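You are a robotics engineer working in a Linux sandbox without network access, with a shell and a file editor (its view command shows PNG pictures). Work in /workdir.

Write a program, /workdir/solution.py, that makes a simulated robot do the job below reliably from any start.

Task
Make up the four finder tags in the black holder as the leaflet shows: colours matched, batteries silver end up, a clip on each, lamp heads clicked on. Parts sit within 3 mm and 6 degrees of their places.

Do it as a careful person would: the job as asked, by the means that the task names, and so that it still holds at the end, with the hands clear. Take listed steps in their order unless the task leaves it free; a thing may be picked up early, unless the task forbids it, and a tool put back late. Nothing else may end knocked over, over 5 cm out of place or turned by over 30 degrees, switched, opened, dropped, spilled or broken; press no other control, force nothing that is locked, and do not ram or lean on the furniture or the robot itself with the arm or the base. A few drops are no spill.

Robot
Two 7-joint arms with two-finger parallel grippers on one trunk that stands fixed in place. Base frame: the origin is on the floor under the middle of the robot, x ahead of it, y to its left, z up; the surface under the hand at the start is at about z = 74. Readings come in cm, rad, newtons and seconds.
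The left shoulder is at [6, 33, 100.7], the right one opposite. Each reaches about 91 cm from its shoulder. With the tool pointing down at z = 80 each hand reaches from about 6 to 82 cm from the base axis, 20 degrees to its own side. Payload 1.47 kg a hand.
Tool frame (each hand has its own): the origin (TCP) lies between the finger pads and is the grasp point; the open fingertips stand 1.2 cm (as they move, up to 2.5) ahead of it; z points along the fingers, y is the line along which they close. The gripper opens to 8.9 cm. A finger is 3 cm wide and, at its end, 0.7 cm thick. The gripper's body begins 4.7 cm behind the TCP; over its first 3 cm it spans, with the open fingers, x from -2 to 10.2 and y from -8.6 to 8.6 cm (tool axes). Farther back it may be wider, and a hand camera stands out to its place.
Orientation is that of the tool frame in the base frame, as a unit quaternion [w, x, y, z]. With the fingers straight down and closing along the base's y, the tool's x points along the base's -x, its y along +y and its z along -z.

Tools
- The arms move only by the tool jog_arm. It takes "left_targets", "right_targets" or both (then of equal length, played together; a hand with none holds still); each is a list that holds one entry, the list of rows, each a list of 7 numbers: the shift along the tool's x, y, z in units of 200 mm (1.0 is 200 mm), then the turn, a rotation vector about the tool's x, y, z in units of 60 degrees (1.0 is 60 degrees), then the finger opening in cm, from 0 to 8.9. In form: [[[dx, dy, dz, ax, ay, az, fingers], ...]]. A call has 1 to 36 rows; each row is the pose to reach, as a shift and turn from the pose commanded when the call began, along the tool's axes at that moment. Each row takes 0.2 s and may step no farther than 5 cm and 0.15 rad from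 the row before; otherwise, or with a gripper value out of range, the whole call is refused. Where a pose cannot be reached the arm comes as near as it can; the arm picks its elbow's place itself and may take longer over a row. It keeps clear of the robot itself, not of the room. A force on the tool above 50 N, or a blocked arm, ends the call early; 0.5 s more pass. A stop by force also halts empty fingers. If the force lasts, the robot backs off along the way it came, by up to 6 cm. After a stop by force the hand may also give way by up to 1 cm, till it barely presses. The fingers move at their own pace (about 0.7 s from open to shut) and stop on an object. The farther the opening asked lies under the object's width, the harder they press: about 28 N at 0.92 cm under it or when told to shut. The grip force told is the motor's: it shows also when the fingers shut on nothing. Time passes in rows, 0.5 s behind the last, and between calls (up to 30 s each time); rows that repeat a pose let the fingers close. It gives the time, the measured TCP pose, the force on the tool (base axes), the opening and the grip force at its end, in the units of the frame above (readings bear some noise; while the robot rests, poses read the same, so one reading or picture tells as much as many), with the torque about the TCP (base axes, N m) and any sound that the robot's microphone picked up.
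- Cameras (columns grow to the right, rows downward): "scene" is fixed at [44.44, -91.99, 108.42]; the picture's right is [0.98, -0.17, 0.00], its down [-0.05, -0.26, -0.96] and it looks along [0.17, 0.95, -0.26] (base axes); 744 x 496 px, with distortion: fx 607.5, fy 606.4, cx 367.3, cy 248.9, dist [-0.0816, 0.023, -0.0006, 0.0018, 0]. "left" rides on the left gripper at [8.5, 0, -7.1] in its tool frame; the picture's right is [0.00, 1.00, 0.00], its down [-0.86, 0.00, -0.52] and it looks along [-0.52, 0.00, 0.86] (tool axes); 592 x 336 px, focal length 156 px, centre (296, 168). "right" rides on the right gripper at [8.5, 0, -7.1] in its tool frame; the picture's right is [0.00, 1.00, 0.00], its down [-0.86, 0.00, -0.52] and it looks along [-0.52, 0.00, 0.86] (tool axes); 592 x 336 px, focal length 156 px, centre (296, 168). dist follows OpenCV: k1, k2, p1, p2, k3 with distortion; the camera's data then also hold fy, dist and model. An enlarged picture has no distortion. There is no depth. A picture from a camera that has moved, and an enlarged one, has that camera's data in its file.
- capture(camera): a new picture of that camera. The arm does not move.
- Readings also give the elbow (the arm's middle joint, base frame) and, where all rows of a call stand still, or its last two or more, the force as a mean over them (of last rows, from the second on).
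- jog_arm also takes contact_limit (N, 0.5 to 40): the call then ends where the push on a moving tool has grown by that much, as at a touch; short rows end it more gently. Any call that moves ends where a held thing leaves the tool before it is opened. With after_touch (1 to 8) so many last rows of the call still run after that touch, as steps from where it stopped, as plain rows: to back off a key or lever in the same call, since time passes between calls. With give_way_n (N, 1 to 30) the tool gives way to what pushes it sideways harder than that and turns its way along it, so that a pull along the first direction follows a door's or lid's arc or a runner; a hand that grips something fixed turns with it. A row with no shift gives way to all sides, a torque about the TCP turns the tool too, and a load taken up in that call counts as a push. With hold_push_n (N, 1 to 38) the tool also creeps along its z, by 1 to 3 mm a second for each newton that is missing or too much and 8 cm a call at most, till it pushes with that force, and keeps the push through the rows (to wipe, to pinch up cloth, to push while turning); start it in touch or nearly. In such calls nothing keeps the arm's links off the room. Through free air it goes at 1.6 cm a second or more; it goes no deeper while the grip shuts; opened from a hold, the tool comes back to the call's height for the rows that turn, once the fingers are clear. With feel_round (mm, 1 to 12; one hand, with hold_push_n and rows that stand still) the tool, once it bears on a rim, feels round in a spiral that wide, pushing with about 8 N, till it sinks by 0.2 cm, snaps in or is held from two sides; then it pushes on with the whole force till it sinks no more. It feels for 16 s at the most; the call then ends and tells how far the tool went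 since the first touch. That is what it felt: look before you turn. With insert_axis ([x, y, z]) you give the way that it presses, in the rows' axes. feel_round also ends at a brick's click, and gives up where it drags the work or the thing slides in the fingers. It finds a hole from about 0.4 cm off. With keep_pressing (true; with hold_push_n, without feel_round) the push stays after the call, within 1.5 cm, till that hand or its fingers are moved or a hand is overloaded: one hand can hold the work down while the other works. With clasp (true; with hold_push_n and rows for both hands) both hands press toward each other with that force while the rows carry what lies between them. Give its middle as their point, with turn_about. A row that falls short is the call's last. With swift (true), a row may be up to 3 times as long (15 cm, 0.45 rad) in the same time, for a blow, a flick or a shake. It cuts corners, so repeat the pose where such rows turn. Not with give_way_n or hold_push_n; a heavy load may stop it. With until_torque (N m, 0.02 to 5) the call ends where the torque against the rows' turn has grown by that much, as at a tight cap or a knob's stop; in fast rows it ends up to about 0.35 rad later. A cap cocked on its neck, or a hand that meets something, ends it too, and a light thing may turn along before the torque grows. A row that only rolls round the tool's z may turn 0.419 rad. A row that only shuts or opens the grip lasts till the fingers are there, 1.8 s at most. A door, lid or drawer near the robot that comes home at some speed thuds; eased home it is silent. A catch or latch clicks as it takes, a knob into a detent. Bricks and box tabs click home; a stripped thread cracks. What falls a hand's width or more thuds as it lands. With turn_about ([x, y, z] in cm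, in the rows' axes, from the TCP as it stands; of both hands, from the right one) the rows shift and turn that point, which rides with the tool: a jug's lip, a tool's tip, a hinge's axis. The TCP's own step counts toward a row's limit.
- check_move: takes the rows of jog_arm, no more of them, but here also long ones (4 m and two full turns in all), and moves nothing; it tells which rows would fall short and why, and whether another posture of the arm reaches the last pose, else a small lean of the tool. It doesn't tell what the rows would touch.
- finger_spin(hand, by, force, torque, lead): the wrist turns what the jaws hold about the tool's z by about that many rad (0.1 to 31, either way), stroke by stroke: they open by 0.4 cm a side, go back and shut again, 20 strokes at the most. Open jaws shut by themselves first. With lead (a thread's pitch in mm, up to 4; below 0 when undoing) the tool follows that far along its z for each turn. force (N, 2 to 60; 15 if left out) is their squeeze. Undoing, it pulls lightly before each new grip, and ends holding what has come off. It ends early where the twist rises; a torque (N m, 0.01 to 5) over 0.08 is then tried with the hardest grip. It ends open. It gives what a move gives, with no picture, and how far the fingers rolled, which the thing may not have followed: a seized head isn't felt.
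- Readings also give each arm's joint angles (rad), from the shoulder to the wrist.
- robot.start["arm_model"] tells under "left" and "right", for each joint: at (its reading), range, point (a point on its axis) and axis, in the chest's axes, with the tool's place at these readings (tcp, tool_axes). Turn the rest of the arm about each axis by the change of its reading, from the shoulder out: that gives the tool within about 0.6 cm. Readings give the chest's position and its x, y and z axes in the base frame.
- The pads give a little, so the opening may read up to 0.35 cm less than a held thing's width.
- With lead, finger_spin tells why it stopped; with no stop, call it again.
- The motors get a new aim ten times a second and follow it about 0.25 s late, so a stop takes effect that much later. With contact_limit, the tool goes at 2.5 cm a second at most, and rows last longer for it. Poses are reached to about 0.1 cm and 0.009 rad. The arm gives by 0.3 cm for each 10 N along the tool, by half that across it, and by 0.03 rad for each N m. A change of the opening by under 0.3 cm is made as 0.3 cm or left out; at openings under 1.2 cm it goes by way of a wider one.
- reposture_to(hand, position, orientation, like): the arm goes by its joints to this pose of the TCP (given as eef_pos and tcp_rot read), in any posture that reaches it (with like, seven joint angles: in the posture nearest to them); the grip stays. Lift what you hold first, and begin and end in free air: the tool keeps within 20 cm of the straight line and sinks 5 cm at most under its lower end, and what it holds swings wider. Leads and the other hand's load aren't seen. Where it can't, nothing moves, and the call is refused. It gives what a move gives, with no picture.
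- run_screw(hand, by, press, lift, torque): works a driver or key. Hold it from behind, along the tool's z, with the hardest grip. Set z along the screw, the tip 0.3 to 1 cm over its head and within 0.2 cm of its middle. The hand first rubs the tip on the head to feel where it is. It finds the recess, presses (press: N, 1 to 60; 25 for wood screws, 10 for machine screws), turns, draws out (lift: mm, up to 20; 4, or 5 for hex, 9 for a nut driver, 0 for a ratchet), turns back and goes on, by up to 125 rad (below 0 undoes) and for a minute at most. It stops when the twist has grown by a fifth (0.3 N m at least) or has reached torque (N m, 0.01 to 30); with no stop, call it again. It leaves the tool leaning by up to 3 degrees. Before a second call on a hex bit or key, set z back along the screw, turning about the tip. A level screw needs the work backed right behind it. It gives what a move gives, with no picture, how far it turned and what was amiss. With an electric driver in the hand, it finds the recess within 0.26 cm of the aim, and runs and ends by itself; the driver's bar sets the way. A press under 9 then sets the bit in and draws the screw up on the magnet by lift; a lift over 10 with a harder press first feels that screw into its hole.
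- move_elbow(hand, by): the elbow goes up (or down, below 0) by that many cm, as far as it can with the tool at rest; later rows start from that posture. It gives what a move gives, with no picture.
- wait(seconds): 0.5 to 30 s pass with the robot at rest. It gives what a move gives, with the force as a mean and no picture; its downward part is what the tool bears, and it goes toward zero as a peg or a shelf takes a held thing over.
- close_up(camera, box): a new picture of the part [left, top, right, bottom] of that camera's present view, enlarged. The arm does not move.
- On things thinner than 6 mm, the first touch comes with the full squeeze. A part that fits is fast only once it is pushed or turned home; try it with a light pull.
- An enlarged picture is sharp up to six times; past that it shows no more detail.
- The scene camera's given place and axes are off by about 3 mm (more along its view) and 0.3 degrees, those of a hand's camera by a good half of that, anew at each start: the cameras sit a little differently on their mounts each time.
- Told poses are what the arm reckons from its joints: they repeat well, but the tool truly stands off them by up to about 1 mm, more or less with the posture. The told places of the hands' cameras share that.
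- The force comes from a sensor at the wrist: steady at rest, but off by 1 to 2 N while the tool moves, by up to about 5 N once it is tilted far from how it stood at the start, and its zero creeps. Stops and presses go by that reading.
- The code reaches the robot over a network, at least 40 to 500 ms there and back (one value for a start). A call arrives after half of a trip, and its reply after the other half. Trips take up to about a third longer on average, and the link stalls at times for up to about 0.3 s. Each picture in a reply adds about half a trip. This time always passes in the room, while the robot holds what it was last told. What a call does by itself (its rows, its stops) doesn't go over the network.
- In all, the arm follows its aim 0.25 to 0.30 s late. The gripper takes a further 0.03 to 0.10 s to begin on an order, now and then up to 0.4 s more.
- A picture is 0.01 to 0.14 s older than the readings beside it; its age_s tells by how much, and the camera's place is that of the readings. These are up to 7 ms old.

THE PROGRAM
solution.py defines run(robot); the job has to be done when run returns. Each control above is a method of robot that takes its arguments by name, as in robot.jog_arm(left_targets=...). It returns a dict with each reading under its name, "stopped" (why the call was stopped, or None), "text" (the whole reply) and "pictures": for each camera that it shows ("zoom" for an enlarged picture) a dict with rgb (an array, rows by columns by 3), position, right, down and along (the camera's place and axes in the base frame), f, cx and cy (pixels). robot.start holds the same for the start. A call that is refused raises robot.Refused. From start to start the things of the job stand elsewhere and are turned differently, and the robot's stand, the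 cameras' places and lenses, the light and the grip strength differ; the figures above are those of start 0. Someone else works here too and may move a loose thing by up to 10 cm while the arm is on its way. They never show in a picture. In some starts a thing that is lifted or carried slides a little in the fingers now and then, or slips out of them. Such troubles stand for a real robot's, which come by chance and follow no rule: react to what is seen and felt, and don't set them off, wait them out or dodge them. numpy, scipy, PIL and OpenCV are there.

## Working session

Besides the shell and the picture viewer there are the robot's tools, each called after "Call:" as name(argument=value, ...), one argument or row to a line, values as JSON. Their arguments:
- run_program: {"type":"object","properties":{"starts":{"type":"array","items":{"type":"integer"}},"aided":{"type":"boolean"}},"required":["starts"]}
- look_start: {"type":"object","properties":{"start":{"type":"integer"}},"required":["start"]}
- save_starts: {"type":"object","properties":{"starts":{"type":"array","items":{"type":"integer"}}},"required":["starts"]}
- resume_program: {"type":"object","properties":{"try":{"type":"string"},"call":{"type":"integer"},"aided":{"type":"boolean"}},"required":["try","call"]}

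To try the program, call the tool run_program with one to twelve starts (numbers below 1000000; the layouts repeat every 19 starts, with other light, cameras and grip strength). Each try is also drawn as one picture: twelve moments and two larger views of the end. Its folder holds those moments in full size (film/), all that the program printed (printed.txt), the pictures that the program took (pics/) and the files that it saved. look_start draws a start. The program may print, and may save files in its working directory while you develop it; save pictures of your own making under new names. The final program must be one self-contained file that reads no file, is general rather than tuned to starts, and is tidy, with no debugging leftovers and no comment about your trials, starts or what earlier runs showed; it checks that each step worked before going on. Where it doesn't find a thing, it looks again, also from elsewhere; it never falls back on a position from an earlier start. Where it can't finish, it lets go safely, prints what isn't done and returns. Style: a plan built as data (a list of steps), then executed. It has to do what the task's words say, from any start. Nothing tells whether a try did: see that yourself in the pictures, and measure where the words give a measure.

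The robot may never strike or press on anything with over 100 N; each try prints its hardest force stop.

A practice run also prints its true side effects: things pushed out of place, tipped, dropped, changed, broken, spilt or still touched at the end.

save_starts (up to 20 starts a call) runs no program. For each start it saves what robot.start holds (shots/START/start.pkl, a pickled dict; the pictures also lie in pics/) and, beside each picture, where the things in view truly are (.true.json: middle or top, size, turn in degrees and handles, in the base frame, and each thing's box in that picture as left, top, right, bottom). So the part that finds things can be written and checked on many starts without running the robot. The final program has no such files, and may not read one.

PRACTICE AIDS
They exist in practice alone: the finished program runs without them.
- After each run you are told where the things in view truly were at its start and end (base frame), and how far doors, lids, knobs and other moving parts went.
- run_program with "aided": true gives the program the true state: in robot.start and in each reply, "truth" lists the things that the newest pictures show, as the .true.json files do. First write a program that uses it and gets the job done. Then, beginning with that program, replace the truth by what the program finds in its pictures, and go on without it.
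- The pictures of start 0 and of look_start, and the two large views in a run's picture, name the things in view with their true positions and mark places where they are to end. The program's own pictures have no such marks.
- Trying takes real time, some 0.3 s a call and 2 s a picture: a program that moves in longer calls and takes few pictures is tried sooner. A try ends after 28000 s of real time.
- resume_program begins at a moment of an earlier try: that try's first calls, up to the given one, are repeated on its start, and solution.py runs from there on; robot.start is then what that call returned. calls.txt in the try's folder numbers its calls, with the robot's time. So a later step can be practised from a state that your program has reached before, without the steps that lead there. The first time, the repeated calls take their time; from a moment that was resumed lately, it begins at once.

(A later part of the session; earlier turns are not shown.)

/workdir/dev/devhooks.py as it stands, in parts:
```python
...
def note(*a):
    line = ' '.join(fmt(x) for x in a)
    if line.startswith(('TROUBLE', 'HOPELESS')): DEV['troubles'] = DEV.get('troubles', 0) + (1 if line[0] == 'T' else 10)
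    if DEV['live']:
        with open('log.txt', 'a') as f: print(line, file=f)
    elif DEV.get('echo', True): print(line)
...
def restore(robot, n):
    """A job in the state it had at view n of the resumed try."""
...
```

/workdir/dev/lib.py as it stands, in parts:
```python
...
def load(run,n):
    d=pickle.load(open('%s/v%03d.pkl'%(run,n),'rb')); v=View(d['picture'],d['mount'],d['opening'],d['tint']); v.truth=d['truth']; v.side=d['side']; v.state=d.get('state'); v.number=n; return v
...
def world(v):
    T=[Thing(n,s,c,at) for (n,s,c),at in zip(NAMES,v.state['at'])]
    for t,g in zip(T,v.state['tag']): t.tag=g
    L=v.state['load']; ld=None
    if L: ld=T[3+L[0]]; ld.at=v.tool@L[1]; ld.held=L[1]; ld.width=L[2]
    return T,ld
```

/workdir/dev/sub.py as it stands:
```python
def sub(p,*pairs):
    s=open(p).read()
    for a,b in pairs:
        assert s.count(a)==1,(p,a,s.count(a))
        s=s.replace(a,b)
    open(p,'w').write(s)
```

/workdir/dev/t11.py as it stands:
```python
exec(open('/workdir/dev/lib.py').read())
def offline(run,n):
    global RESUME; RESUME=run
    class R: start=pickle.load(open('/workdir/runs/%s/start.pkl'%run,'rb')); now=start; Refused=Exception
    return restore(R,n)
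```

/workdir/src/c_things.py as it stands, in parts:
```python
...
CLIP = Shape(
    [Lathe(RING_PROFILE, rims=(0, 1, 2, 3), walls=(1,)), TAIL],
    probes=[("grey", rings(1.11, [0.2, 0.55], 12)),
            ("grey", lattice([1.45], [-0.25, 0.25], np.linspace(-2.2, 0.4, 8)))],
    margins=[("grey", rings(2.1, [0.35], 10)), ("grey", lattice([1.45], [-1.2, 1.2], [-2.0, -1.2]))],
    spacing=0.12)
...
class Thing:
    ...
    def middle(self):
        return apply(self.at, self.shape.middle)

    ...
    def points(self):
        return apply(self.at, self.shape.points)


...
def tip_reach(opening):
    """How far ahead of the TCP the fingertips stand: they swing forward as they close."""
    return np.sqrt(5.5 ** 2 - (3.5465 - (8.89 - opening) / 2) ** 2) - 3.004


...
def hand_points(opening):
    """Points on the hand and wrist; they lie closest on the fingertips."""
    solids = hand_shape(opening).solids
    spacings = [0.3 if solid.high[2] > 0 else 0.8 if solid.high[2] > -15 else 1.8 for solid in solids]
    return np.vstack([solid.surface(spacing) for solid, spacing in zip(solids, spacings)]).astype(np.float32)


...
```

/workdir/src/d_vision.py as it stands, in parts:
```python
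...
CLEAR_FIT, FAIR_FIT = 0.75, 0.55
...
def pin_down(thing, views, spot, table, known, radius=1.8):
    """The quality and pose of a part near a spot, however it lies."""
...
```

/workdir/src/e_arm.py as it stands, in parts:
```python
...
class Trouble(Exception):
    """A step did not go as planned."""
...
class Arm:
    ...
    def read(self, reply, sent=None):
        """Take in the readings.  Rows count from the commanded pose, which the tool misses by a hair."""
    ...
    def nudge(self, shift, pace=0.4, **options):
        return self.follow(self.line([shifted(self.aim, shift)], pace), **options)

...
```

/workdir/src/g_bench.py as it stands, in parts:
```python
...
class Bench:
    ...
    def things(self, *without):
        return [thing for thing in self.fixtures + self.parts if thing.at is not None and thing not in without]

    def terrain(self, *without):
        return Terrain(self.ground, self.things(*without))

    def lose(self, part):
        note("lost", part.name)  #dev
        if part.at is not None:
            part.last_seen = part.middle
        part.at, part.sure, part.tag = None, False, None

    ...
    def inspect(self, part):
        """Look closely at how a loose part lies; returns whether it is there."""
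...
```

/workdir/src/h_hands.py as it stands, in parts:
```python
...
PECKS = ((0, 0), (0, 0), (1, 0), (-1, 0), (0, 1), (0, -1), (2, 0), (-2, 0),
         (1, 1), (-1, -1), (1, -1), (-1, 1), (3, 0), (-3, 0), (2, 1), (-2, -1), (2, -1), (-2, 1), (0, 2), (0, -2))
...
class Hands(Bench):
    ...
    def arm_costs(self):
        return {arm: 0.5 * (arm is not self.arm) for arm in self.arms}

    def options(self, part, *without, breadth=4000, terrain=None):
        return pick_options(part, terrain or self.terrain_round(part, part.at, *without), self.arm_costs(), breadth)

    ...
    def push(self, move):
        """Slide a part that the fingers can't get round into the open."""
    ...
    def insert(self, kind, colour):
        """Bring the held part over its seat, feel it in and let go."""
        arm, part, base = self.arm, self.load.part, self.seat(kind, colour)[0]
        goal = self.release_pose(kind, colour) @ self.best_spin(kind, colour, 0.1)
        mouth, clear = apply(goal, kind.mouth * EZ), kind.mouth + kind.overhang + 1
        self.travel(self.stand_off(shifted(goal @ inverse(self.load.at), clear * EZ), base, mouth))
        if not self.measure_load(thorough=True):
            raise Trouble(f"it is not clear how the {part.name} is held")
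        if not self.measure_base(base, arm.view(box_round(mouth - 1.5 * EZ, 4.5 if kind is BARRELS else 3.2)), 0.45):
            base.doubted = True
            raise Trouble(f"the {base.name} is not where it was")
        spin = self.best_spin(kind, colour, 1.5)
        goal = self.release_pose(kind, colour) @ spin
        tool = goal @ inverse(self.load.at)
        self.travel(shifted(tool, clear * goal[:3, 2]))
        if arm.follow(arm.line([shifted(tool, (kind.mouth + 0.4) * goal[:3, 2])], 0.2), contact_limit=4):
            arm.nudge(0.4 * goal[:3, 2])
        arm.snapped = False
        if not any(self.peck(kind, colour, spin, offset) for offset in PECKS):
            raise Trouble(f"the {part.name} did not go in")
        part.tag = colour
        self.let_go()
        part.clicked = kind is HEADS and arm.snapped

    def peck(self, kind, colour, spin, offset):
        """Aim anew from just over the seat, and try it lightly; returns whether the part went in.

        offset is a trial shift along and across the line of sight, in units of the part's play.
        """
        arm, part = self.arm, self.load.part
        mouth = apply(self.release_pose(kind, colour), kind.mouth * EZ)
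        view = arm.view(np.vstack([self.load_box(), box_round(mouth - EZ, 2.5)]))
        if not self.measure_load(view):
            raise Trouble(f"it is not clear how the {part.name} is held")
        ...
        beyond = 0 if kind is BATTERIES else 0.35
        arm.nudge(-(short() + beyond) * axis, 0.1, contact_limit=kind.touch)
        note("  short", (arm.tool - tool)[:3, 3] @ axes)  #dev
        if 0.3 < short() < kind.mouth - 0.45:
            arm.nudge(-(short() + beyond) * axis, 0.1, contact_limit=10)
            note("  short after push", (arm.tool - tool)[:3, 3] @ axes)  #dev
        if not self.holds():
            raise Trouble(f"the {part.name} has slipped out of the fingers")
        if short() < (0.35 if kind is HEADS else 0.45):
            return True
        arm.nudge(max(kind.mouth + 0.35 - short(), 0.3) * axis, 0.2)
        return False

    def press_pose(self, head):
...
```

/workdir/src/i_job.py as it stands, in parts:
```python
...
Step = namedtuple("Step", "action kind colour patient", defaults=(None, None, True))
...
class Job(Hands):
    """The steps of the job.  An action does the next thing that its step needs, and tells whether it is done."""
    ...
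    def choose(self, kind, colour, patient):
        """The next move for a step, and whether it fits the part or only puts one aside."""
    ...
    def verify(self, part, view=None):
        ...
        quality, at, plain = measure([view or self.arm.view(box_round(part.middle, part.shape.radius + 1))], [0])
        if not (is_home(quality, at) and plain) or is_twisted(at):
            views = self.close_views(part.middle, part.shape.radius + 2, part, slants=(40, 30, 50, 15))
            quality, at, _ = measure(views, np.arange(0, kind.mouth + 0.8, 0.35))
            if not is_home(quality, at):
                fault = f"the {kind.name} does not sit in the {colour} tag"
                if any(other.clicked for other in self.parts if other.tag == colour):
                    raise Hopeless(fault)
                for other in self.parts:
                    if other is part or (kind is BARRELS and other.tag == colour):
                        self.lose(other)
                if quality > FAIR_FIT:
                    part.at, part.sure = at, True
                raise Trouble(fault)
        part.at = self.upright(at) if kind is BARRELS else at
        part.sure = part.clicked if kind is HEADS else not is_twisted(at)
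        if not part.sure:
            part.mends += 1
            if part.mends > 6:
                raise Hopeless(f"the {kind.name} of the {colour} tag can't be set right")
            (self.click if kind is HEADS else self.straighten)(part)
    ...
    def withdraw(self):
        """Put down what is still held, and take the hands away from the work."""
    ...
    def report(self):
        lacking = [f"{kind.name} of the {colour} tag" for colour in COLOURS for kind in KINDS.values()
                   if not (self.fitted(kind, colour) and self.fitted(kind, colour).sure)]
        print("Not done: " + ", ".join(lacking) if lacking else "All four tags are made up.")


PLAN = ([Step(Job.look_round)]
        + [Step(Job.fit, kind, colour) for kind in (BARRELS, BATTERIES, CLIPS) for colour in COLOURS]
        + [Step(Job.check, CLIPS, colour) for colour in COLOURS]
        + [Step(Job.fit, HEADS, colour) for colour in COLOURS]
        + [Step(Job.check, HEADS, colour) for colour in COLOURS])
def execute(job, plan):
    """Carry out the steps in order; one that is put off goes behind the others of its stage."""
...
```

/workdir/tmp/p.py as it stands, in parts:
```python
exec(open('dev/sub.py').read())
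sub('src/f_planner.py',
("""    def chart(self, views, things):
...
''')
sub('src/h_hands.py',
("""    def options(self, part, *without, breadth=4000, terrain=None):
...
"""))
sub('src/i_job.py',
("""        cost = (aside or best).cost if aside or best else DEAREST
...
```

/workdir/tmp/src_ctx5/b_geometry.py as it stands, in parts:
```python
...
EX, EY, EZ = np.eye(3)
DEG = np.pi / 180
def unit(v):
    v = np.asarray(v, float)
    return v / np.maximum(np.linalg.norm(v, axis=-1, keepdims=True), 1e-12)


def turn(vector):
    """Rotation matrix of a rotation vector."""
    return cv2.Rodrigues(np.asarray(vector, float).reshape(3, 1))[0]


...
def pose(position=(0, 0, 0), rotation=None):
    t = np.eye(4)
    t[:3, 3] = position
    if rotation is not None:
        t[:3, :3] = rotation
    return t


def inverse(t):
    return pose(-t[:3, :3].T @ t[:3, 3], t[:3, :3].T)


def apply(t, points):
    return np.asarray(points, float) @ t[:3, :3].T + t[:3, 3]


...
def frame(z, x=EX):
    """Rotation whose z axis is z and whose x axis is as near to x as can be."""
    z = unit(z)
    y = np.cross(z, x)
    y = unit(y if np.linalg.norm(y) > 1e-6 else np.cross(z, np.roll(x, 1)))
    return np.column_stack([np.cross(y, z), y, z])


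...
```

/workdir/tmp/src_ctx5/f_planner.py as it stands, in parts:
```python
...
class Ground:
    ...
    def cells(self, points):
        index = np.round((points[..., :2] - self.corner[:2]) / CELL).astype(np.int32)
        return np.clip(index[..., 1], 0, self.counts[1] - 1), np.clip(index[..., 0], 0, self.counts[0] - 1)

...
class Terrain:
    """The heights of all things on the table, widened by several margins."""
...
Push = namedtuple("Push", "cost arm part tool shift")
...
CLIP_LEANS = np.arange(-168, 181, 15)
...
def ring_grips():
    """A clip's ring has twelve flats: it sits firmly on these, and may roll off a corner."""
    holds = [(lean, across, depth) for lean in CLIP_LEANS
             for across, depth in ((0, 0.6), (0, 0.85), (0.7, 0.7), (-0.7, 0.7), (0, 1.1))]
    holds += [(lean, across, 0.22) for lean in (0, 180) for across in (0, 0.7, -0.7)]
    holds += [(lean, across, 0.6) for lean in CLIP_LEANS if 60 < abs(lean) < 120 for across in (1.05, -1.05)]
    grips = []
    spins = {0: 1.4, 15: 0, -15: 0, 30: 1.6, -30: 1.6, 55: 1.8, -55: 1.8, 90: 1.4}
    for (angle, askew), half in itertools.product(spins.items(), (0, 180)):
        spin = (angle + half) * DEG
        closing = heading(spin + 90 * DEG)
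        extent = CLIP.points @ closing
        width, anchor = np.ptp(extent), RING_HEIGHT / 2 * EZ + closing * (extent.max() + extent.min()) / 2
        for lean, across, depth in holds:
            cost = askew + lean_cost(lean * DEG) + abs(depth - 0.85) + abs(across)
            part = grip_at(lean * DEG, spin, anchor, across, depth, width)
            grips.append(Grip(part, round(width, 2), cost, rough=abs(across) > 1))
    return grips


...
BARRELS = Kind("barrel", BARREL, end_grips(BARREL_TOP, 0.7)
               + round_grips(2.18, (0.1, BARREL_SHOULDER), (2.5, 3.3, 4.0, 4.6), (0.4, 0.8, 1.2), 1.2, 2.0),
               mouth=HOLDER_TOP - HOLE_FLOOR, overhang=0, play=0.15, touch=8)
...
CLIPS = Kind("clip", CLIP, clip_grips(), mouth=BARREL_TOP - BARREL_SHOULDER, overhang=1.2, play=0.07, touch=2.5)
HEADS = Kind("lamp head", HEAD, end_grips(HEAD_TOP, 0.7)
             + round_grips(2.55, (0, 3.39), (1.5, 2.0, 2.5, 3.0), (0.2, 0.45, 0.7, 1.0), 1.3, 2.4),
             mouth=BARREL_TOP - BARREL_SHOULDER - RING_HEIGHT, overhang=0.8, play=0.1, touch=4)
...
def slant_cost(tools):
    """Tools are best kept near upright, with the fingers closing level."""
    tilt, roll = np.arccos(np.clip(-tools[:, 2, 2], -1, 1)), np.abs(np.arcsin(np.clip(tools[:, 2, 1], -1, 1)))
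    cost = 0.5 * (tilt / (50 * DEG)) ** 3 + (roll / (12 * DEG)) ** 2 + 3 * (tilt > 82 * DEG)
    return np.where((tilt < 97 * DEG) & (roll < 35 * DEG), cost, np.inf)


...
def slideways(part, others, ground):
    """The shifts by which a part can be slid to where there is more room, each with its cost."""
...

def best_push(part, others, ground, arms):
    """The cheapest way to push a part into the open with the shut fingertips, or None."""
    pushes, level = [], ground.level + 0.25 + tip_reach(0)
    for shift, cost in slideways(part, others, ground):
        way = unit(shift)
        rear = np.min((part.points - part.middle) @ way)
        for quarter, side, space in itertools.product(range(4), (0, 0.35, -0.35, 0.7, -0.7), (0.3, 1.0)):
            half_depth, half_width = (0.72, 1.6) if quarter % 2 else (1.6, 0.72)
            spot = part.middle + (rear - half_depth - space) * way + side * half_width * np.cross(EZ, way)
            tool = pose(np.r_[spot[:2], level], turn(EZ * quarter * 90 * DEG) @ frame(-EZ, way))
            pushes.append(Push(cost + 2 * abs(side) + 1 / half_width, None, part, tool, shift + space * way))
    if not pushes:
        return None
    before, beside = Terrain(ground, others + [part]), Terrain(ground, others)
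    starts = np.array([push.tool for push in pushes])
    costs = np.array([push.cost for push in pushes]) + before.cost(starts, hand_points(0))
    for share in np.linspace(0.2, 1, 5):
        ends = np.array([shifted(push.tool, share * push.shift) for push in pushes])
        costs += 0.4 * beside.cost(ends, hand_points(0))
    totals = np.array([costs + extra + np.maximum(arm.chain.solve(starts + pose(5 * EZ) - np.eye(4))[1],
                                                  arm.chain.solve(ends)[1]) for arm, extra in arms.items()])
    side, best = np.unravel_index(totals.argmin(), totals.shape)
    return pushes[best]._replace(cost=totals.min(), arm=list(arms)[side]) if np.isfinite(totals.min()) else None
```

View /workdir/tmp/show.png

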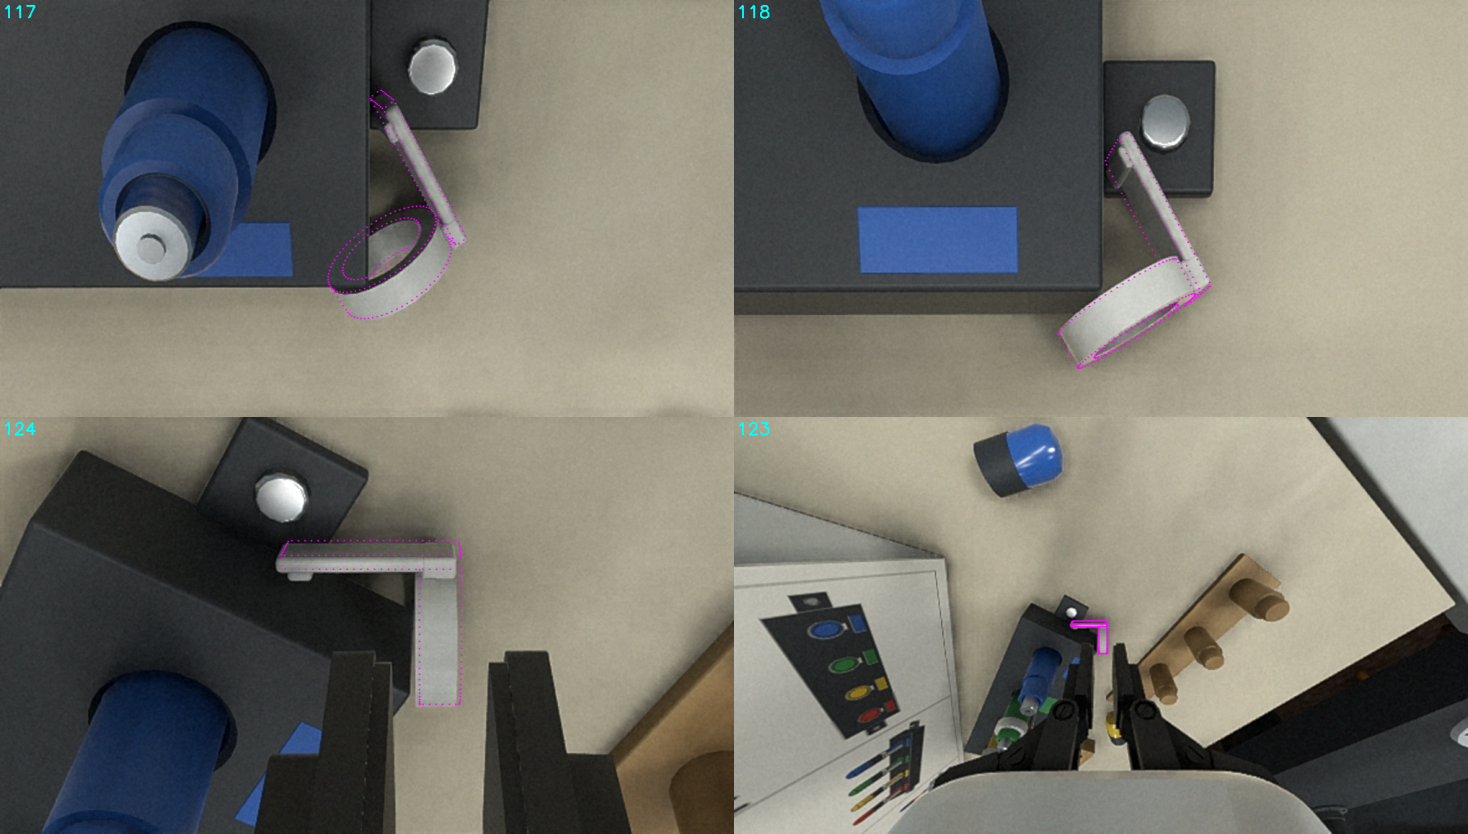

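```bash
cd /workdir && for r in runs/*_start29 runs/*_start48 runs/*_start10; do [ -f $r/log.txt ] && { echo $r; grep -a 'PUSH\|TROUBLE\|HOPELESS\|aside\|near the' $r/log.txt | cut -c1-170; }; done; cat > tmp/w1.py <<'E'
exec(open('/workdir/dev/t11.py').read())
job=offline('024_start67',117); part=[p for p in job.parts if p.shape is CLIP and not p.tag][0]
ter=job.terrain(part)
rows=[]
for g in CLIPS.grips:
    tool=part.at@inverse(g.part); s=slant_cost(tool[None])[0]
    if s<6 and abs(g.part[1,0])>0.7:
        P=apply(tool,hand_points(round(g.width+.45,1))); c=job.ground.cells(P); into=ter.layers[0][c]-(P[:,2]-job.ground.level); k=into.argmax()
        rows.append((into[k],s,g.cost,g.width,P[k].round(2),hand_points(round(g.width+.45,1))[k].round(2),tool[:3,2].round(2),g.rough))
for r in sorted(rows,key=lambda r:r[0])[:14]: note(*r)
E
python tmp/w1.py
```

```text
runs/017_start29
  near the hole clip 22.000
  near the hole clip 22.000
TROUBLE there is no way to take a clip for the blue tag
TROUBLE there is no way to take a clip for the blue tag
TROUBLE there is no way to take a clip for the blue tag
MOVE blue clip left aside 17.479 [57.61 -16.98 77.05]z[0.111 -0.054 -0.992]x[-0.855 -0.515 -0.068] lean 87.000 0.900 spin -90.000
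TROUBLE there is no way to put the clip down
TROUBLE there is no way to put the clip down
TROUBLE there is no way to put the clip down
TROUBLE there is no way to put the clip down
TROUBLE there is no way to put the clip down
HOPELESS there is no way to put the clip down
runs/018_start48
  near the hole clip 22.000
  near the hole clip 22.000
MOVE blue clip right aside 11.229 [57.48 -16.69 77.12]z[0.140 -0.307 -0.941]x[0.870 0.492 -0.031] lean -93.000 0.900 spin 55.000
runs/019_start48
runs/016_start10
  near the hole clip 22.000
  near the hole clip 22.000
TROUBLE there is no way to take a clip for the blue tag
TROUBLE there is no way to take a clip for the blue tag
TROUBLE there is no way to take a clip for the blue tag
TROUBLE there is no way to take a clip for the blue tag
TROUBLE there is no way to take a clip for the blue tag
HOPELESS there is no way to take a clip for the blue tag
0.110 1.849 4.950 2.880 [60.00 -18.25 73.94] [1.600 2.370 2.440] [-0.180 0.220 -0.960] True
0.118 2.470 5.350 2.870 [57.88 -14.66 73.93] [1.600 -2.370 2.440] [0.130 -0.300 -0.950] True
0.183 1.862 3.451 2.880 [59.90 -18.28 73.87] [-1.600 -2.370 2.440] [-0.310 0.140 -0.940] True
0.190 2.484 3.851 2.870 [57.80 -14.74 73.86] [-1.600 2.370 2.440] [-0.010 -0.370 -0.930] True
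0.219 1.849 4.500 2.880 [60.28 -18.04 73.83] [1.600 2.370 2.440] [-0.180 0.220 -0.960] False
0.222 1.883 4.950 2.880 [59.84 -18.31 73.83] [1.600 2.370 2.440] [-0.390 0.080 -0.920] True
0.225 2.470 4.900 2.870 [58.19 -14.52 73.82] [1.600 -2.370 2.440] [0.130 -0.300 -0.950] False
0.229 2.507 5.350 2.870 [57.75 -14.78 73.82] [1.600 -2.370 2.440] [-0.100 -0.410 -0.900] True
0.262 1.850 2.984 2.880 [57.29 -19.82 73.79] [1.600 -2.370 2.440] [-0.090 0.270 -0.960] True
0.267 1.945 4.140 2.880 [59.73 -18.35 73.78] [-1.600 -2.370 2.440] [-0.510 -0.010 -0.860] True
0.268 2.471 3.384 2.870 [55.20 -16.29 73.78] [1.600 2.370 2.440] [0.220 -0.240 -0.940] True
0.335 1.850 2.534 2.880 [57.58 -19.62 73.71] [1.600 -2.370 2.440] [-0.090 0.270 -0.960] False
0.340 2.471 2.934 2.870 [55.52 -16.13 73.71] [1.600 2.370 2.440] [0.220 -0.240 -0.940] False
0.342 1.862 3.001 2.880 [60.16 -18.07 73.71] [-1.600 -2.370 2.440] [-0.310 0.140 -0.940] False
```

```bash
cd /workdir && cp -r src tmp/src_ctx6 && python - <<'E'
exec(open('dev/sub.py').read())
sub('src/f_planner.py',
('''    holds += [(lean, across, 0.6) for lean in CLIP_LEANS if 60 < abs(lean) < 120 for across in (1.05, -1.05)]
    grips = []
    spins = {0: 1.4, 15: 0, -15: 0, 30: 1.6, -30: 1.6, 55: 1.8, -55: 1.8, 90: 1.4}
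''','''    holds += [(lean, across, depth) for lean in CLIP_LEANS if 60 < abs(lean) < 120
              for across in (1.05, -1.05) for depth in (0.6, 0.4)]
    grips = []
    spins = {0: 1.4, 15: 0, -15: 0, 30: 1.6, -30: 1.6, 55: 1.8, -55: 1.8, 75: 2, -75: 2, 90: 1.4}
'''),
('''rough=abs(across) > 1))''','''rough=abs(across) > 1 or abs(angle) == 75))'''),
('''    pushes, level = [], ground.level + 0.25 + tip_reach(0)
    for shift, cost in slideways(part, others, ground):
        way = unit(shift)
        rear = np.min((part.points - part.middle) @ way)
        for quarter, side, space in itertools.product(range(4), (0, 0.35, -0.35, 0.7, -0.7), (0.3, 1.0)):
            half_depth, half_width = (0.72, 1.6) if quarter % 2 else (1.6, 0.72)
            spot = part.middle + (rear - half_depth - space) * way + side * half_width * np.cross(EZ, way)
            tool = pose(np.r_[spot[:2], level], turn(EZ * quarter * 90 * DEG) @ frame(-EZ, way))
            pushes.append(Push(cost + 2 * abs(side) + 1 / half_width, None, part, tool, shift + space * way))
    if not pushes:
        return None
    before, beside = Terrain(ground, others + [part]), Terrain(ground, others)
    starts = np.array([push.tool for push in pushes])
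    costs = np.array([push.cost for push in pushes]) + before.cost(starts, hand_points(0))
    for share''','''    pushes = [push for shift, cost in slideways(part, others, ground) for push in pushes_by(part, shift, cost, ground)]
    before, beside = Terrain(ground, others + [part]), Terrain(ground, others)
    cramped = before.cost(np.array([push.tool for push in pushes]), hand_points(0)) if pushes else []
    pushes = [push._replace(cost=push.cost + cost) for push, cost in zip(pushes, cramped) if np.isfinite(cost)]
    if not pushes:
        return None
    starts, costs = np.array([push.tool for push in pushes]), np.array([push.cost for push in pushes])
    for share'''),
('''def best_push(''','''def pushes_by(part, shift, cost, ground):
    """The places behind a part from which the shut fingertips give it a shift; off its middle it may turn away."""
    way, tips = unit(shift), ground.level + 0.25
    aside = np.cross(EZ, way)
    ahead, beside = np.array([way, aside]) @ (part.points[part.points[:, 2] > tips] - part.middle).T
    for quarter, side, space in itertools.product(range(4), np.arange(-7, 8) * 0.4, (0.3, 1.0)):
        half_depth, half_width = (0.72, 1.6) if quarter % 2 else (1.6, 0.72)
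        lane = np.abs(beside - side) < half_width
        if lane.any() and np.ptp(beside[lane]) > 0.45:
            spot = part.middle + (ahead[lane].min() - half_depth - space) * way + side * aside
            tool = pose(np.r_[spot[:2], tips + tip_reach(0)], turn(EZ * quarter * 90 * DEG) @ frame(-EZ, way))
            yield Push(cost + (1 + 2 * abs(side)) / half_width, None, part, tool, shift + space * way)


def best_push('''))
sub('src/h_hands.py',
('''        arm.snapped = False
        if not any(self.peck(kind, colour, spin, offset) for offset in PECKS):
            raise Trouble(f"the {part.name} did not go in")
''','''        arm.snapped, rims = False, []
        for offset in PECKS:
            short = self.peck(kind, colour, spin, offset)
            if short < min(max(rims, default=kind.mouth - 0.1) - 0.3, 0.45):
                break
            rims.append(short)
            arm.nudge(max(kind.mouth + 0.35 - short, 0.3) * goal[:3, 2], 0.2)
        else:
            raise Trouble(f"the {part.name} did not go in")
'''),
('''and try it lightly; returns whether the part went in.''','''and try it lightly; returns how far short of its place the part stops.'''),
('''        if short() < (0.35 if kind is HEADS else 0.45):
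            return True
        arm.nudge(max(kind.mouth + 0.35 - short(), 0.3) * axis, 0.2)
        return False
''','''        return short()
'''))
sub('src/i_job.py',
('''                for other in self.parts:
                    if other is part or (kind is BARRELS and other.tag == colour):
                        self.lose(other)
                if quality > FAIR_FIT:
''','''                quality, at = max((quality, at), pin_down(part, views, part.middle, part.points[:, 2].min() - 0.3, others),
                                  key=lambda item: item[0])
                for other in self.parts:
                    if other is part or (kind is BARRELS and other.tag == colour):
                        self.lose(other)
                if quality > 0.45:
'''))
E
cat > tmp/w1.py <<'E'
exec(open('/workdir/dev/t11.py').read())
import time
print(len(CLIPS.grips))
for n in (117,119,121,123,125):
    job=offline('024_start67',n); part=[p for p in job.parts if p.shape is CLIP and not p.tag][0]
    t=time.time(); o=job.options(part); note(n,len(o),[round(float(m.cost),1) for m in o[:5]],time.time()-t)
    t=time.time(); p=best_push(part,job.things(part),job.ground,job.arm_costs()); note('push',*(p[:1]+p[3:] if p else ()),time.time()-t)
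    t=time.time(); m,f=job.choose(CLIPS,'blue',False); note(type(m).__name__,m.cost,m.tool,f,time.time()-t)
E
python tmp/w1.py
```

```text
5706
117 15 [6.5, 6.6, 7.3, 7.6, 7.7] 1.126
push 10.379 [56.69 -13.57 76.64]z[0.000 0.000 -1.000]x[1.000 -0.000 0.000] [-0.000 -5.500 0.000] 0.920
  not easy None [6.5]
Move 7.044 [57.67 -17.28 77.31]z[-0.044 -0.001 -0.999]x[0.859 0.510 -0.038] False 2.516
119 15 [6.5, 6.6, 7.2, 7.6, 7.6] 0.757
push 10.379 [56.68 -13.58 76.64]z[0.000 0.000 -1.000]x[1.000 -0.000 0.000] [-0.000 -5.500 0.000] 0.602
  not easy None [6.5]
Move 6.993 [57.66 -17.28 77.32]z[-0.041 -0.005 -0.999]x[0.859 0.510 -0.038] False 2.067
121 14 [6.5, 6.7, 7.3, 7.6, 7.7] 0.967
push 10.379 [56.67 -13.59 76.64]z[0.000 0.000 -1.000]x[1.000 -0.000 0.000] [-0.000 -5.500 0.000] 0.594
  not easy None [6.5]
Move 7.022 [57.64 -17.28 77.27]z[-0.038 -0.008 -0.999]x[0.859 0.510 -0.037] False 1.730
123 16 [6.6, 6.7, 7.3, 7.7, 7.7] 0.766
push 10.379 [56.69 -13.60 76.64]z[0.000 0.000 -1.000]x[1.000 -0.000 0.000] [-0.000 -5.500 0.000] 0.636
  not easy None [6.6]
Move 7.074 [57.67 -17.30 77.27]z[-0.042 -0.003 -0.999]x[0.859 0.510 -0.038] False 2.149
125 14 [6.5, 6.6, 7.3, 7.6, 7.7] 1.069
push 10.833 [56.10 -14.06 76.64]z[0.000 0.000 -1.000]x[0.966 0.259 0.000] [1.553 -5.796 0.000] 0.934
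  not easy None [6.5]
Move 7.018 [57.72 -17.24 77.31]z[-0.040 -0.002 -0.999]x[0.859 0.511 -0.035] False 2.512
```

```bash
cd /workdir && cat dev/exp_twist.py; grep -a -B1 -A1 '   view 116 ' runs/024_start67/log.txt | cut -c1-60; grep -a -B1 -A2 '   view 156 ' runs/024_start63/log.txt | cut -c1-60; sed -n 434,438p runs/024_start63/calls.txt | cut -c1-100
cat > dev/exp_cock.py <<'E'
RESUME='024_start63'
def _run(robot):
    job=restore(robot,156)
    try: execute(job,[Step(Job.fit,HEADS,'yellow')]+PLAN[17:])
    finally: job.withdraw(); job.report()
E
cat build.py
```

```text
RESUME='018_start48'
def run(robot):
    job=restore(robot,188)
    for c,a in (('red',12),('green',-15)):
        clip=job.fitted(CLIPS,c); clip.at=clip.at@pose(rotation=turn(EZ*a*DEG)); job.straighten(clip)
    try: execute(job,PLAN[-4:])
    finally: job.withdraw(); job.report()
   #291 jog r 8  t 513.700 [50.11, -16.42, 84.74] w 3.370 g 
   view 116 f 765
  tail 0 45.874 45.874
   #435 jog l 6  t 905.000 [57.54, 1.21, 89.38] w 3.390 g 0.
   view 156 f 718
verify yellow lamp head 0.234 [-0.116 0.188 -0.037] 
   #437 jog l 3  t 907.900 [57.49, 1.26, 94.52] w 3.390 g 0.
434 902.7 s jog_arm
435 905.0 s jog_arm
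436 905.5 s close_up
437 907.9 s jog_arm
438 911.9 s reposture_to
"""python build.py [final | dev | path/to/experiment.py]"""
import glob,sys
def source(dev=True,extra=None):
    s=''.join(open(f).read() for f in sorted(glob.glob('/workdir/src/*.py')))
    if extra: s+='\n\n'+open(extra).read()
    if not dev: return ''.join(l for l in s.splitlines(True) if not l.rstrip().endswith('#dev'))
    if 'def run(' not in s: s+='\nrun=None\n'
    return s+open('/workdir/dev/devhooks.py').read()
if __name__=='__main__':
    m=sys.argv[1] if len(sys.argv)>1 else 'dev'
    s=source(m!='final',m if m.endswith('.py') else None); compile(s,'solution.py','exec')
    open('/workdir/solution.py','w').write(s); print(m,len(s.splitlines()),'lines')
```

```bash
cd /workdir && sed -i 's/def _run/def run/' dev/exp_cock.py && python build.py dev/exp_cock.py && cat > dev/exp_push.py <<'E'
RESUME='024_start67'
def run(robot):
    job=restore(robot,116)
    part=[p for p in job.parts if p.shape is CLIP and not p.tag][0]
    job.inspect(part)
    move=best_push(part,job.things(part),job.ground,job.arm_costs()); note('PUSH',move.cost,move.tool,move.shift)
    job.push(move)
    try: execute(job,[Step(Job.fit,CLIPS,'blue')]+PLAN[13:17])
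    finally: job.withdraw(); job.report()
E
```

```text
dev/exp_cock.py 2451 lines
```

Call:
resume_program(
  try="runs/024_start63",
  call=436,
  aided=true,
)

```text
start 63: the program ran to its end; ended at 1399 s after 272 calls; force stops 0; side effects: none; picture: runs/025_start63/film.png
truly, at the start (base frame, cm): tag barrel middle [31.9, 27.8, 77.2], turned 158.0 degrees; battery middle [46.1, 18.3, 76.7], turned -90.0 degrees; parcel clip middle [42.5, -4.5, 74.4], turned 100.0 degrees; tag barrel middle [51.1, 3.6, 77.2], turned 143.0 degrees; battery middle [46.1, 13.1, 76.7], turned -90.0 degrees; parcel clip middle [31.6, -11.9, 74.4], turned 15.0 degrees; tag barrel middle [51.1, 13.9, 77.2], turned -82.0 degrees; battery middle [46.1, 7.9, 76.7], turned -90.0 degrees; parcel clip middle [32.5, -20.8, 74.4], turned 118.0 degrees; tag barrel middle [32.9, 14.8, 77.2], turned -175.0 degrees; battery middle [46.1, 2.7, 76.7], turned -90.0 degrees; parcel clip middle [35.1, 5.4, 74.4], turned 58.0 degrees; lamp head middle [52.1, -5.2, 75.3], turned -96.0 degrees; lamp head middle [37.6, -7.6, 75.3], turned -106.0 degrees; lamp head middle [50.2, -18.5, 75.3], turned 65.0 degrees; lamp head middle [39.9, -18.0, 75.3], turned 87.0 degrees
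truly, at the end (base frame, cm): tag barrel middle [57.1, 5.3, 77.8], turned 158.0 degrees; parcel clip middle [57.0, 5.3, 78.7], turned -90.0 degrees; tag barrel middle [57.1, -0.9, 77.8], turned 143.0 degrees; parcel clip middle [56.9, -7.1, 78.7], turned -89.0 degrees; tag barrel middle [57.1, -7.1, 77.8], turned -82.0 degrees; parcel clip middle [57.0, -13.3, 78.7], turned -89.0 degrees; tag barrel middle [57.1, -13.3, 77.8], turned -174.0 degrees; parcel clip middle [57.0, -1.0, 78.7], turned -88.0 degrees; lamp head middle [57.1, 5.3, 82.5], turned 64.0 degrees; lamp head middle [57.2, -1.0, 82.6], turned -7.0 degrees; lamp head middle [57.1, -7.1, 82.5], turned -176.0 degrees; lamp head middle [57.1, -13.3, 82.6], turned -149.0 degrees; tag leaflet middle [74.7, -6.2, 87.3], turned -83.0 degrees
the lamp head does not sit in the yellow tag; trying again
All four tags are made up.
```

```bash
cd /workdir; grep -a 'PUSH\|TROUBLE\|HOPELESS\|MOVE\|lost\|not easy\|  short\|verify\|track' runs/025_start63/log.txt | cut -c1-170 | head -50; python build.py dev/exp_push.py
```

```text
verify yellow lamp head 0.231 [-0.117 0.171 -0.107] 
verify yellow lamp head 0.222 [-0.090 -0.001 -0.152] 
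lost yellow lamp head
TROUBLE the lamp head does not sit in the yellow tag 
MOVE yellow yellow lamp head left fit 0.423 [56.91 -0.046 83.71]z[0.012 -0.190 -0.982]x[-0.002 0.982 -0.190] lean 10.000 0.900 spin 0.000
track yellow lamp head 0.839 119.400 [0.096 -0.021 0.044] 0.623
track yellow lamp head 0.821 139.986 [-0.001 0.006 0.015] 0.203
  short [-0.033 0.010 0.446]
  short [-0.051 0.012 -0.071]
verify yellow lamp head 0.621 [-0.047 -0.017 -0.067] 
  not easy None [5.6]
verify yellow lamp head 0.598 [-0.049 -0.019 -0.065] 
  not easy 6.920 [2.4]
MOVE blue blue lamp head left fit 4.148 [39.86 -17.41 77.08]z[-0.010 -0.204 -0.979]x[0.046 0.978 -0.205] lean 80.000 0.900 spin 0.000
track blue lamp head 0.863 145.000 [0.032 0.034 0.047] 0.580
track blue lamp head 0.905 142.711 [-0.012 0.040 0.027] 0.115
  short [0.058 0.049 -0.078]
verify blue lamp head 0.696 [0.011 0.003 -0.051] 
  not easy None [5.6]
MOVE red red lamp head left aside 7.074 [50.89 -5.295 76.69]z[0.005 0.040 -0.999]x[0.993 -0.114 0.000] lean -0.000 0.900 spin 0.000
track red lamp head 0.927 74.584 [-0.041 0.088 0.072] 0.813
track red lamp head 0.847 49.897 [0.000 0.025 0.009] 0.208
MOVE red red lamp head left fit 4.594 [38.52 4.494 76.98]z[-0.185 0.325 -0.928]x[0.458 -0.807 -0.374] lean 70.000 0.900 spin 0.000
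track red lamp head 0.868 144.684 [0.061 0.077 0.058] 0.449
track red lamp head 0.912 129.485 [0.029 -0.026 0.035] 0.074
  short [0.026 0.083 0.473]
  short [0.094 0.020 0.457]
  short [0.007 0.065 0.457]
  short [0.055 0.036 0.492]
  short [0.025 0.093 0.463]
  short [-0.036 0.015 0.484]
  short [0.006 0.027 0.375]
  short [0.012 -0.012 0.450]
  short [0.042 0.060 0.444]
  short [0.051 0.053 0.450]
  short [-0.024 0.034 0.444]
  short [-0.003 0.048 0.466]
  short [0.003 0.051 0.516]
  short [0.089 0.022 0.465]
  short [0.008 0.039 -0.039]
verify red lamp head 0.549 [0.078 -0.234 0.005] 
verify red lamp head 0.644 [0.115 -0.263 -0.096] 
  not easy 7.314 [2.4]
MOVE green green lamp head left aside 3.166 [49.93 -19.18 77.13]z[-0.016 -0.034 -0.999]x[0.429 0.902 -0.037] lean 90.000 0.900 spin 0.000
track green lamp head 0.779 131.998 [0.037 0.017 0.063] 0.490
track green lamp head 0.752 144.643 [-0.008 0.058 0.019] 0.293
MOVE green green lamp head left fit 3.641 [37.55 -13.77 77.11]z[-0.102 0.178 -0.979]x[0.487 -0.849 -0.205] lean 80.000 0.900 spin 0.000
track green lamp head 0.822 145.663 [0.045 0.028 -0.012] 0.395
track green lamp head 0.904 139.783 [0.007 -0.007 0.053] 0.084
  short [0.043 -0.058 0.423]
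dev/exp_push.py 2455 lines
```

Call:
resume_program(
  try="runs/024_start67",
  call=292,
  aided=true,
)

```text
start 67: the program ran to its end; ended at 676 s after 71 calls; force stops 0; side effects: none; picture: runs/026_start67/film.png
truly, at the start (base frame, cm): tag barrel middle [42.7, 25.4, 77.2], turned -136.0 degrees; battery middle [51.1, 18.3, 76.7], turned -90.0 degrees; parcel clip middle [59.7, -16.2, 75.2], turned -63.0 degrees; tag barrel middle [39.8, 6.6, 77.2], turned 121.0 degrees; battery middle [51.1, 13.1, 76.7], turned -90.0 degrees; parcel clip middle [40.0, -11.7, 74.4], turned -26.0 degrees; tag barrel middle [58.1, 19.4, 77.2], turned 155.0 degrees; battery middle [51.1, 7.9, 76.7], turned -90.0 degrees; parcel clip middle [41.7, -18.2, 74.4], turned 60.0 degrees; tag barrel middle [47.1, 11.4, 77.2], turned 132.0 degrees; battery middle [51.1, 2.7, 76.7], turned -90.0 degrees; parcel clip middle [61.3, -28.0, 74.4], turned 82.0 degrees; lamp head middle [42.6, -4.1, 75.3], turned 49.0 degrees; lamp head middle [49.9, -5.7, 75.3], turned -46.0 degrees; lamp head middle [34.7, -3.4, 75.3], turned -143.0 degrees; lamp head middle [68.7, -25.2, 75.3], turned -135.0 degrees
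truly, at the end (base frame, cm): tag barrel middle [62.1, 5.3, 77.8], turned -135.0 degrees; battery middle [62.2, -13.3, 79.6], turned -82.0 degrees; parcel clip middle [62.0, -13.3, 78.7], turned -90.0 degrees; tag barrel middle [62.1, -0.9, 77.8], turned 120.0 degrees; battery middle [62.1, -7.2, 79.6], turned -81.0 degrees; parcel clip middle [62.0, 5.3, 78.7], turned -89.0 degrees; tag barrel middle [62.1, -7.1, 77.8], turned 154.0 degrees; battery middle [62.1, -0.9, 79.6], turned -82.0 degrees; parcel clip middle [61.9, -1.0, 78.7], turned -89.0 degrees; tag barrel middle [62.2, -13.3, 77.8], turned 132.0 degrees; battery middle [62.1, 5.3, 79.6], turned -86.0 degrees; parcel clip middle [61.9, -7.1, 78.7], turned -91.0 degrees; lamp head middle [42.6, -4.1, 75.3], turned 49.0 degrees; lamp head middle [49.9, -5.7, 75.3], turned -46.0 degrees; lamp head middle [34.7, -3.4, 75.3], turned -143.0 degrees; lamp head middle [68.7, -25.2, 75.3], turned -135.0 degrees
Not done: lamp head of the red tag, lamp head of the yellow tag, lamp head of the green tag, lamp head of the blue tag
```

```bash
cd /workdir; grep -a 'PUSH\|TROUBLE\|HOPELESS\|MOVE\|lost\|inspect\|contact_limit' runs/026_start67/log.txt | sed 's/ q \[[^]]*\]//' | cut -c1-170 | head -12; echo; grep -a 'MOVE\|base\|stand off\|  short\|load\|verify' runs/025_start63/log.txt | cut -c1-170 | awk '/MOVE/{n=0} {n++; if (n<8 || /verify/) print}' | tail -42; cat > tmp/w1.py <<'E'
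exec(open('/workdir/dev/lib.py').read())
np.set_printoptions(precision=3,suppress=True)
import os
last=None
for n in range(0,200):
    if not os.path.exists('runs/025_start63/v%03d.pkl'%n): break
    v=load('runs/025_start63',n); T,ld=world(v)
    if not ld: continue
    b=[t for t in T if t.name==ld.colour+' barrel'][0]
    if np.linalg.norm((b.middle-ld.middle)[:2])>11 or ld.middle[2]<82: continue
    out=[n,ld.colour,v.side]
    for t,nm in ((b,'barrel'),(ld,'head')):
        tt=min((x for x in v.truth if x['name'].endswith(nm)),key=lambda x:np.linalg.norm(x['centre']-t.middle))
        out+=[nm,tt['centre']-t.middle]
    k=(ld.colour,tuple(b.middle.round(2)))
    if k!=last: print(*out, 'line',unit(b.middle+3*EZ-v.eye))
    last=k
E
python tmp/w1.py
```

```text
inspect clip 0.820 [58.68 -16.43 75.18]z[-0.860 -0.510 -0.014]x[0.493 -0.824 -0.278]
PUSH 10.379 [56.67 -13.59 76.64]z[0.000 0.000 -1.000]x[1.000 -0.000 0.000] [-0.000 -5.500 0.000]
   #7 jog r 16 {'contact_limit': 4} t 532.100 [56.72, -13.63, 76.65] w 0.000 g 22.400 F [-0.1, -0.2, -0.3]  
   #8 jog r 23 {'contact_limit': 5} t 537.400 [56.69, -19.11, 76.66] w 0.000 g 22.700 F [0.0, 0.1, -0.6]  
inspect clip 0.447 [59.12 -20.08 75.27]z[-0.364 0.931 0.005]x[0.761 0.300 -0.575]
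lost clip
inspect clip 0.808 [58.85 -19.41 75.17]z[0.363 -0.932 -0.002]x[0.775 0.303 -0.554]
MOVE blue clip right fit 16.743 [59.20 -20.06 77.04]z[-0.180 0.516 -0.838]x[0.316 -0.776 -0.546] lean 57.000 0.900 spin -55.000
   #27 jog r 11 {'contact_limit': 6} t 575.800 [59.29, -20.04, 77.15] w 3.800 g 0.000 F [-1.6, 0.1, 0.3]  
   #36 jog r 10 {'contact_limit': 4} t 594.700 [63.04, -14.87, 82.15] w 2.880 g 24.700 F [-1.6, -0.2, 1.0]  
   #40 jog r 22 {'contact_limit': 2.5} t 603.000 [63.02, -14.95, 80.2] w 2.880 g 25.000 F [-1.9, 0.0, 1.3] stopped in row 22 (right hand): the force on the tool changed b

verify yellow lamp head 0.598 [-0.049 -0.019 -0.065] 
MOVE blue blue lamp head left fit 4.148 [39.86 -17.41 77.08]z[-0.010 -0.204 -0.979]x[0.046 0.978 -0.205] lean 80.000 0.900 spin 0.000
load blue lamp head 0.803 136.302 [0.021 0.001 -0.046] [0.025 0.181 0.250] true-est(tool) [0.065 0.090 -0.131] tilt 92 vs 92.3
  stand off [0.000 0.000 3.000] 4.895
load blue lamp head 0.761 131.879 [-0.001 0.001 -0.005] [0.004 0.008 0.040] true-est(tool) [0.122 -0.065 0.119] tilt 1 vs 0.7
base blue barrel 0.661 62.586 [0.007 -0.153 0.022] [0.069 0.488]
load blue lamp head 0.672 131.101 [-0.026 0.001 0.020] [-0.004 -0.105 -0.043] true-est(tool) [0.193 -0.089 0.025] tilt 0 vs 0.5
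base blue barrel 0.997 5.853 [0.000 -0.001 0.000] [0.089 0.439]
verify blue lamp head 0.696 [0.011 0.003 -0.051] 
MOVE red red lamp head left aside 7.074 [50.89 -5.295 76.69]z[0.005 0.040 -0.999]x[0.993 -0.114 0.000] lean -0.000 0.900 spin 0.000
load red lamp head 0.703 51.138 [-0.009 0.008 -0.018] [-0.244 -0.002 -0.034] true-est(tool) [0.108 -0.087 -0.189] tilt 92 vs 92.4
load red lamp head 0.919 108.670 [0.017 0.010 -0.030] [-0.333 -0.003 0.118] true-est(tool) [0.182 -0.008 -0.130] tilt 91 vs 91.2
MOVE red red lamp head left fit 4.594 [38.52 4.494 76.98]z[-0.185 0.325 -0.928]x[0.458 -0.807 -0.374] lean 70.000 0.900 spin 0.000
load red lamp head 0.746 126.516 [-0.002 -0.008 0.006] [0.034 0.740 0.162] true-est(tool) [-0.008 -0.084 -0.128] tilt 91 vs 91.4
  stand off [-3.541 6.121 3.003] 4.985
load red lamp head 0.658 125.530 [-0.022 -0.001 0.013] [0.005 -0.056 0.024] true-est(tool) [0.176 -0.138 -0.233] tilt 1 vs 0.2
base red barrel 0.720 62.188 [-0.115 0.234 -0.020] [0.125 0.755]
load red lamp head 0.638 124.869 [0.011 0.000 -0.012] [-0.011 -0.004 -0.049] true-est(tool) [0.203 -0.092 -0.214] tilt 1 vs 0.8
base red barrel 0.864 17.793 [0.083 -0.090 0.006] [0.135 -0.073]
verify red lamp head 0.549 [0.078 -0.234 0.005] 
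verify red lamp head 0.644 [0.115 -0.263 -0.096] 
MOVE green green lamp head left aside 3.166 [49.93 -19.18 77.13]z[-0.016 -0.034 -0.999]x[0.429 0.902 -0.037] lean 90.000 0.900 spin 0.000
load green lamp head 0.557 128.793 [0.010 -0.018 -0.049] [-0.001 0.071 -0.301] true-est(tool) [0.121 0.020 -0.142] tilt 92 vs 92.2
load green lamp head 0.572 128.634 [-0.045 0.001 0.043] [0.000 -0.285 0.041] true-est(tool) [0.086 -0.045 -0.104] tilt 92 vs 92.2
MOVE green green lamp head left fit 3.641 [37.55 -13.77 77.11]z[-0.102 0.178 -0.979]x[0.487 -0.849 -0.205] lean 80.000 0.900 spin 0.000
load green lamp head 0.740 133.832 [0.007 -0.005 0.007] [0.005 0.559 0.043] true-est(tool) [-0.037 -0.117 -0.028] tilt 92 vs 91.6
  stand off [0.000 0.000 3.000] 4.147
load green lamp head 0.697 131.624 [-0.007 -0.002 0.005] [0.002 -0.068 0.020] true-est(tool) [0.256 -0.013 0.094] tilt 5 vs 4.8
base green barrel 0.660 73.694 [-0.235 0.128 -0.014] [2.612 0.668]
load green lamp head 0.619 129.583 [-0.016 -0.000 0.013] [-0.004 -0.063 -0.043] true-est(tool) [0.241 -0.077 0.097] tilt 3 vs 3.1
base green barrel 0.812 18.580 [0.096 0.042 0.007] [3.213 0.750]
verify green lamp head 0.659 [0.011 0.019 -0.178] 
verify green lamp head 0.629 [0.131 0.041 -0.159] 
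verify clip 0.737 [-0.076 -0.346 -0.098] 0.242
verify red lamp head 0.720 [0.082 -0.365 -0.293] 
verify clip 0.546 [-0.036 -0.007 0.092] 2.910
verify clip 0.694 [-0.037 -0.033 -0.288] 2.205
verify yellow lamp head 0.683 [-0.172 -0.037 -0.230] 
verify clip 0.793 [0.009 0.015 -0.118] 1.010
verify green lamp head 0.717 [0.101 -0.030 -0.385] 
verify clip 0.811 [-0.183 0.039 -0.059] 0.748
verify blue lamp head 0.712 [-0.137 0.018 -0.103] 
6 yellow left barrel [ 0.025 -0.162 -0.084] head [0.086 0.082 0.097] line [ 0.013 -0.784 -0.621]
9 yellow left barrel [ 0.04   0.08  -0.097] head [0.096 0.14  0.181] line [-0.483 -0.086 -0.871]
17 blue left barrel [ 0.116  0.071 -0.013] head [0.085 0.124 0.096] line [ 0.334  0.199 -0.921]
19 blue left barrel [ 0.108  0.224 -0.035] head [0.02  0.116 0.155] line [ 0.432  0.247 -0.867]
32 red left barrel [0.106 0.04  0.009] head [0.174 0.112 0.221] line [ 0.1   -0.539 -0.836]
34 red left barrel [ 0.221 -0.194  0.029] head [0.126 0.111 0.279] line [-0.096 -0.384 -0.918]
62 green left barrel [ 0.167  0.354 -0.108] head [0.151 0.057 0.214] line [ 0.317  0.086 -0.945]
64 green left barrel [ 0.402  0.226 -0.094] head [0.135 0.116 0.193] line [ 0.43   0.125 -0.894]
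```

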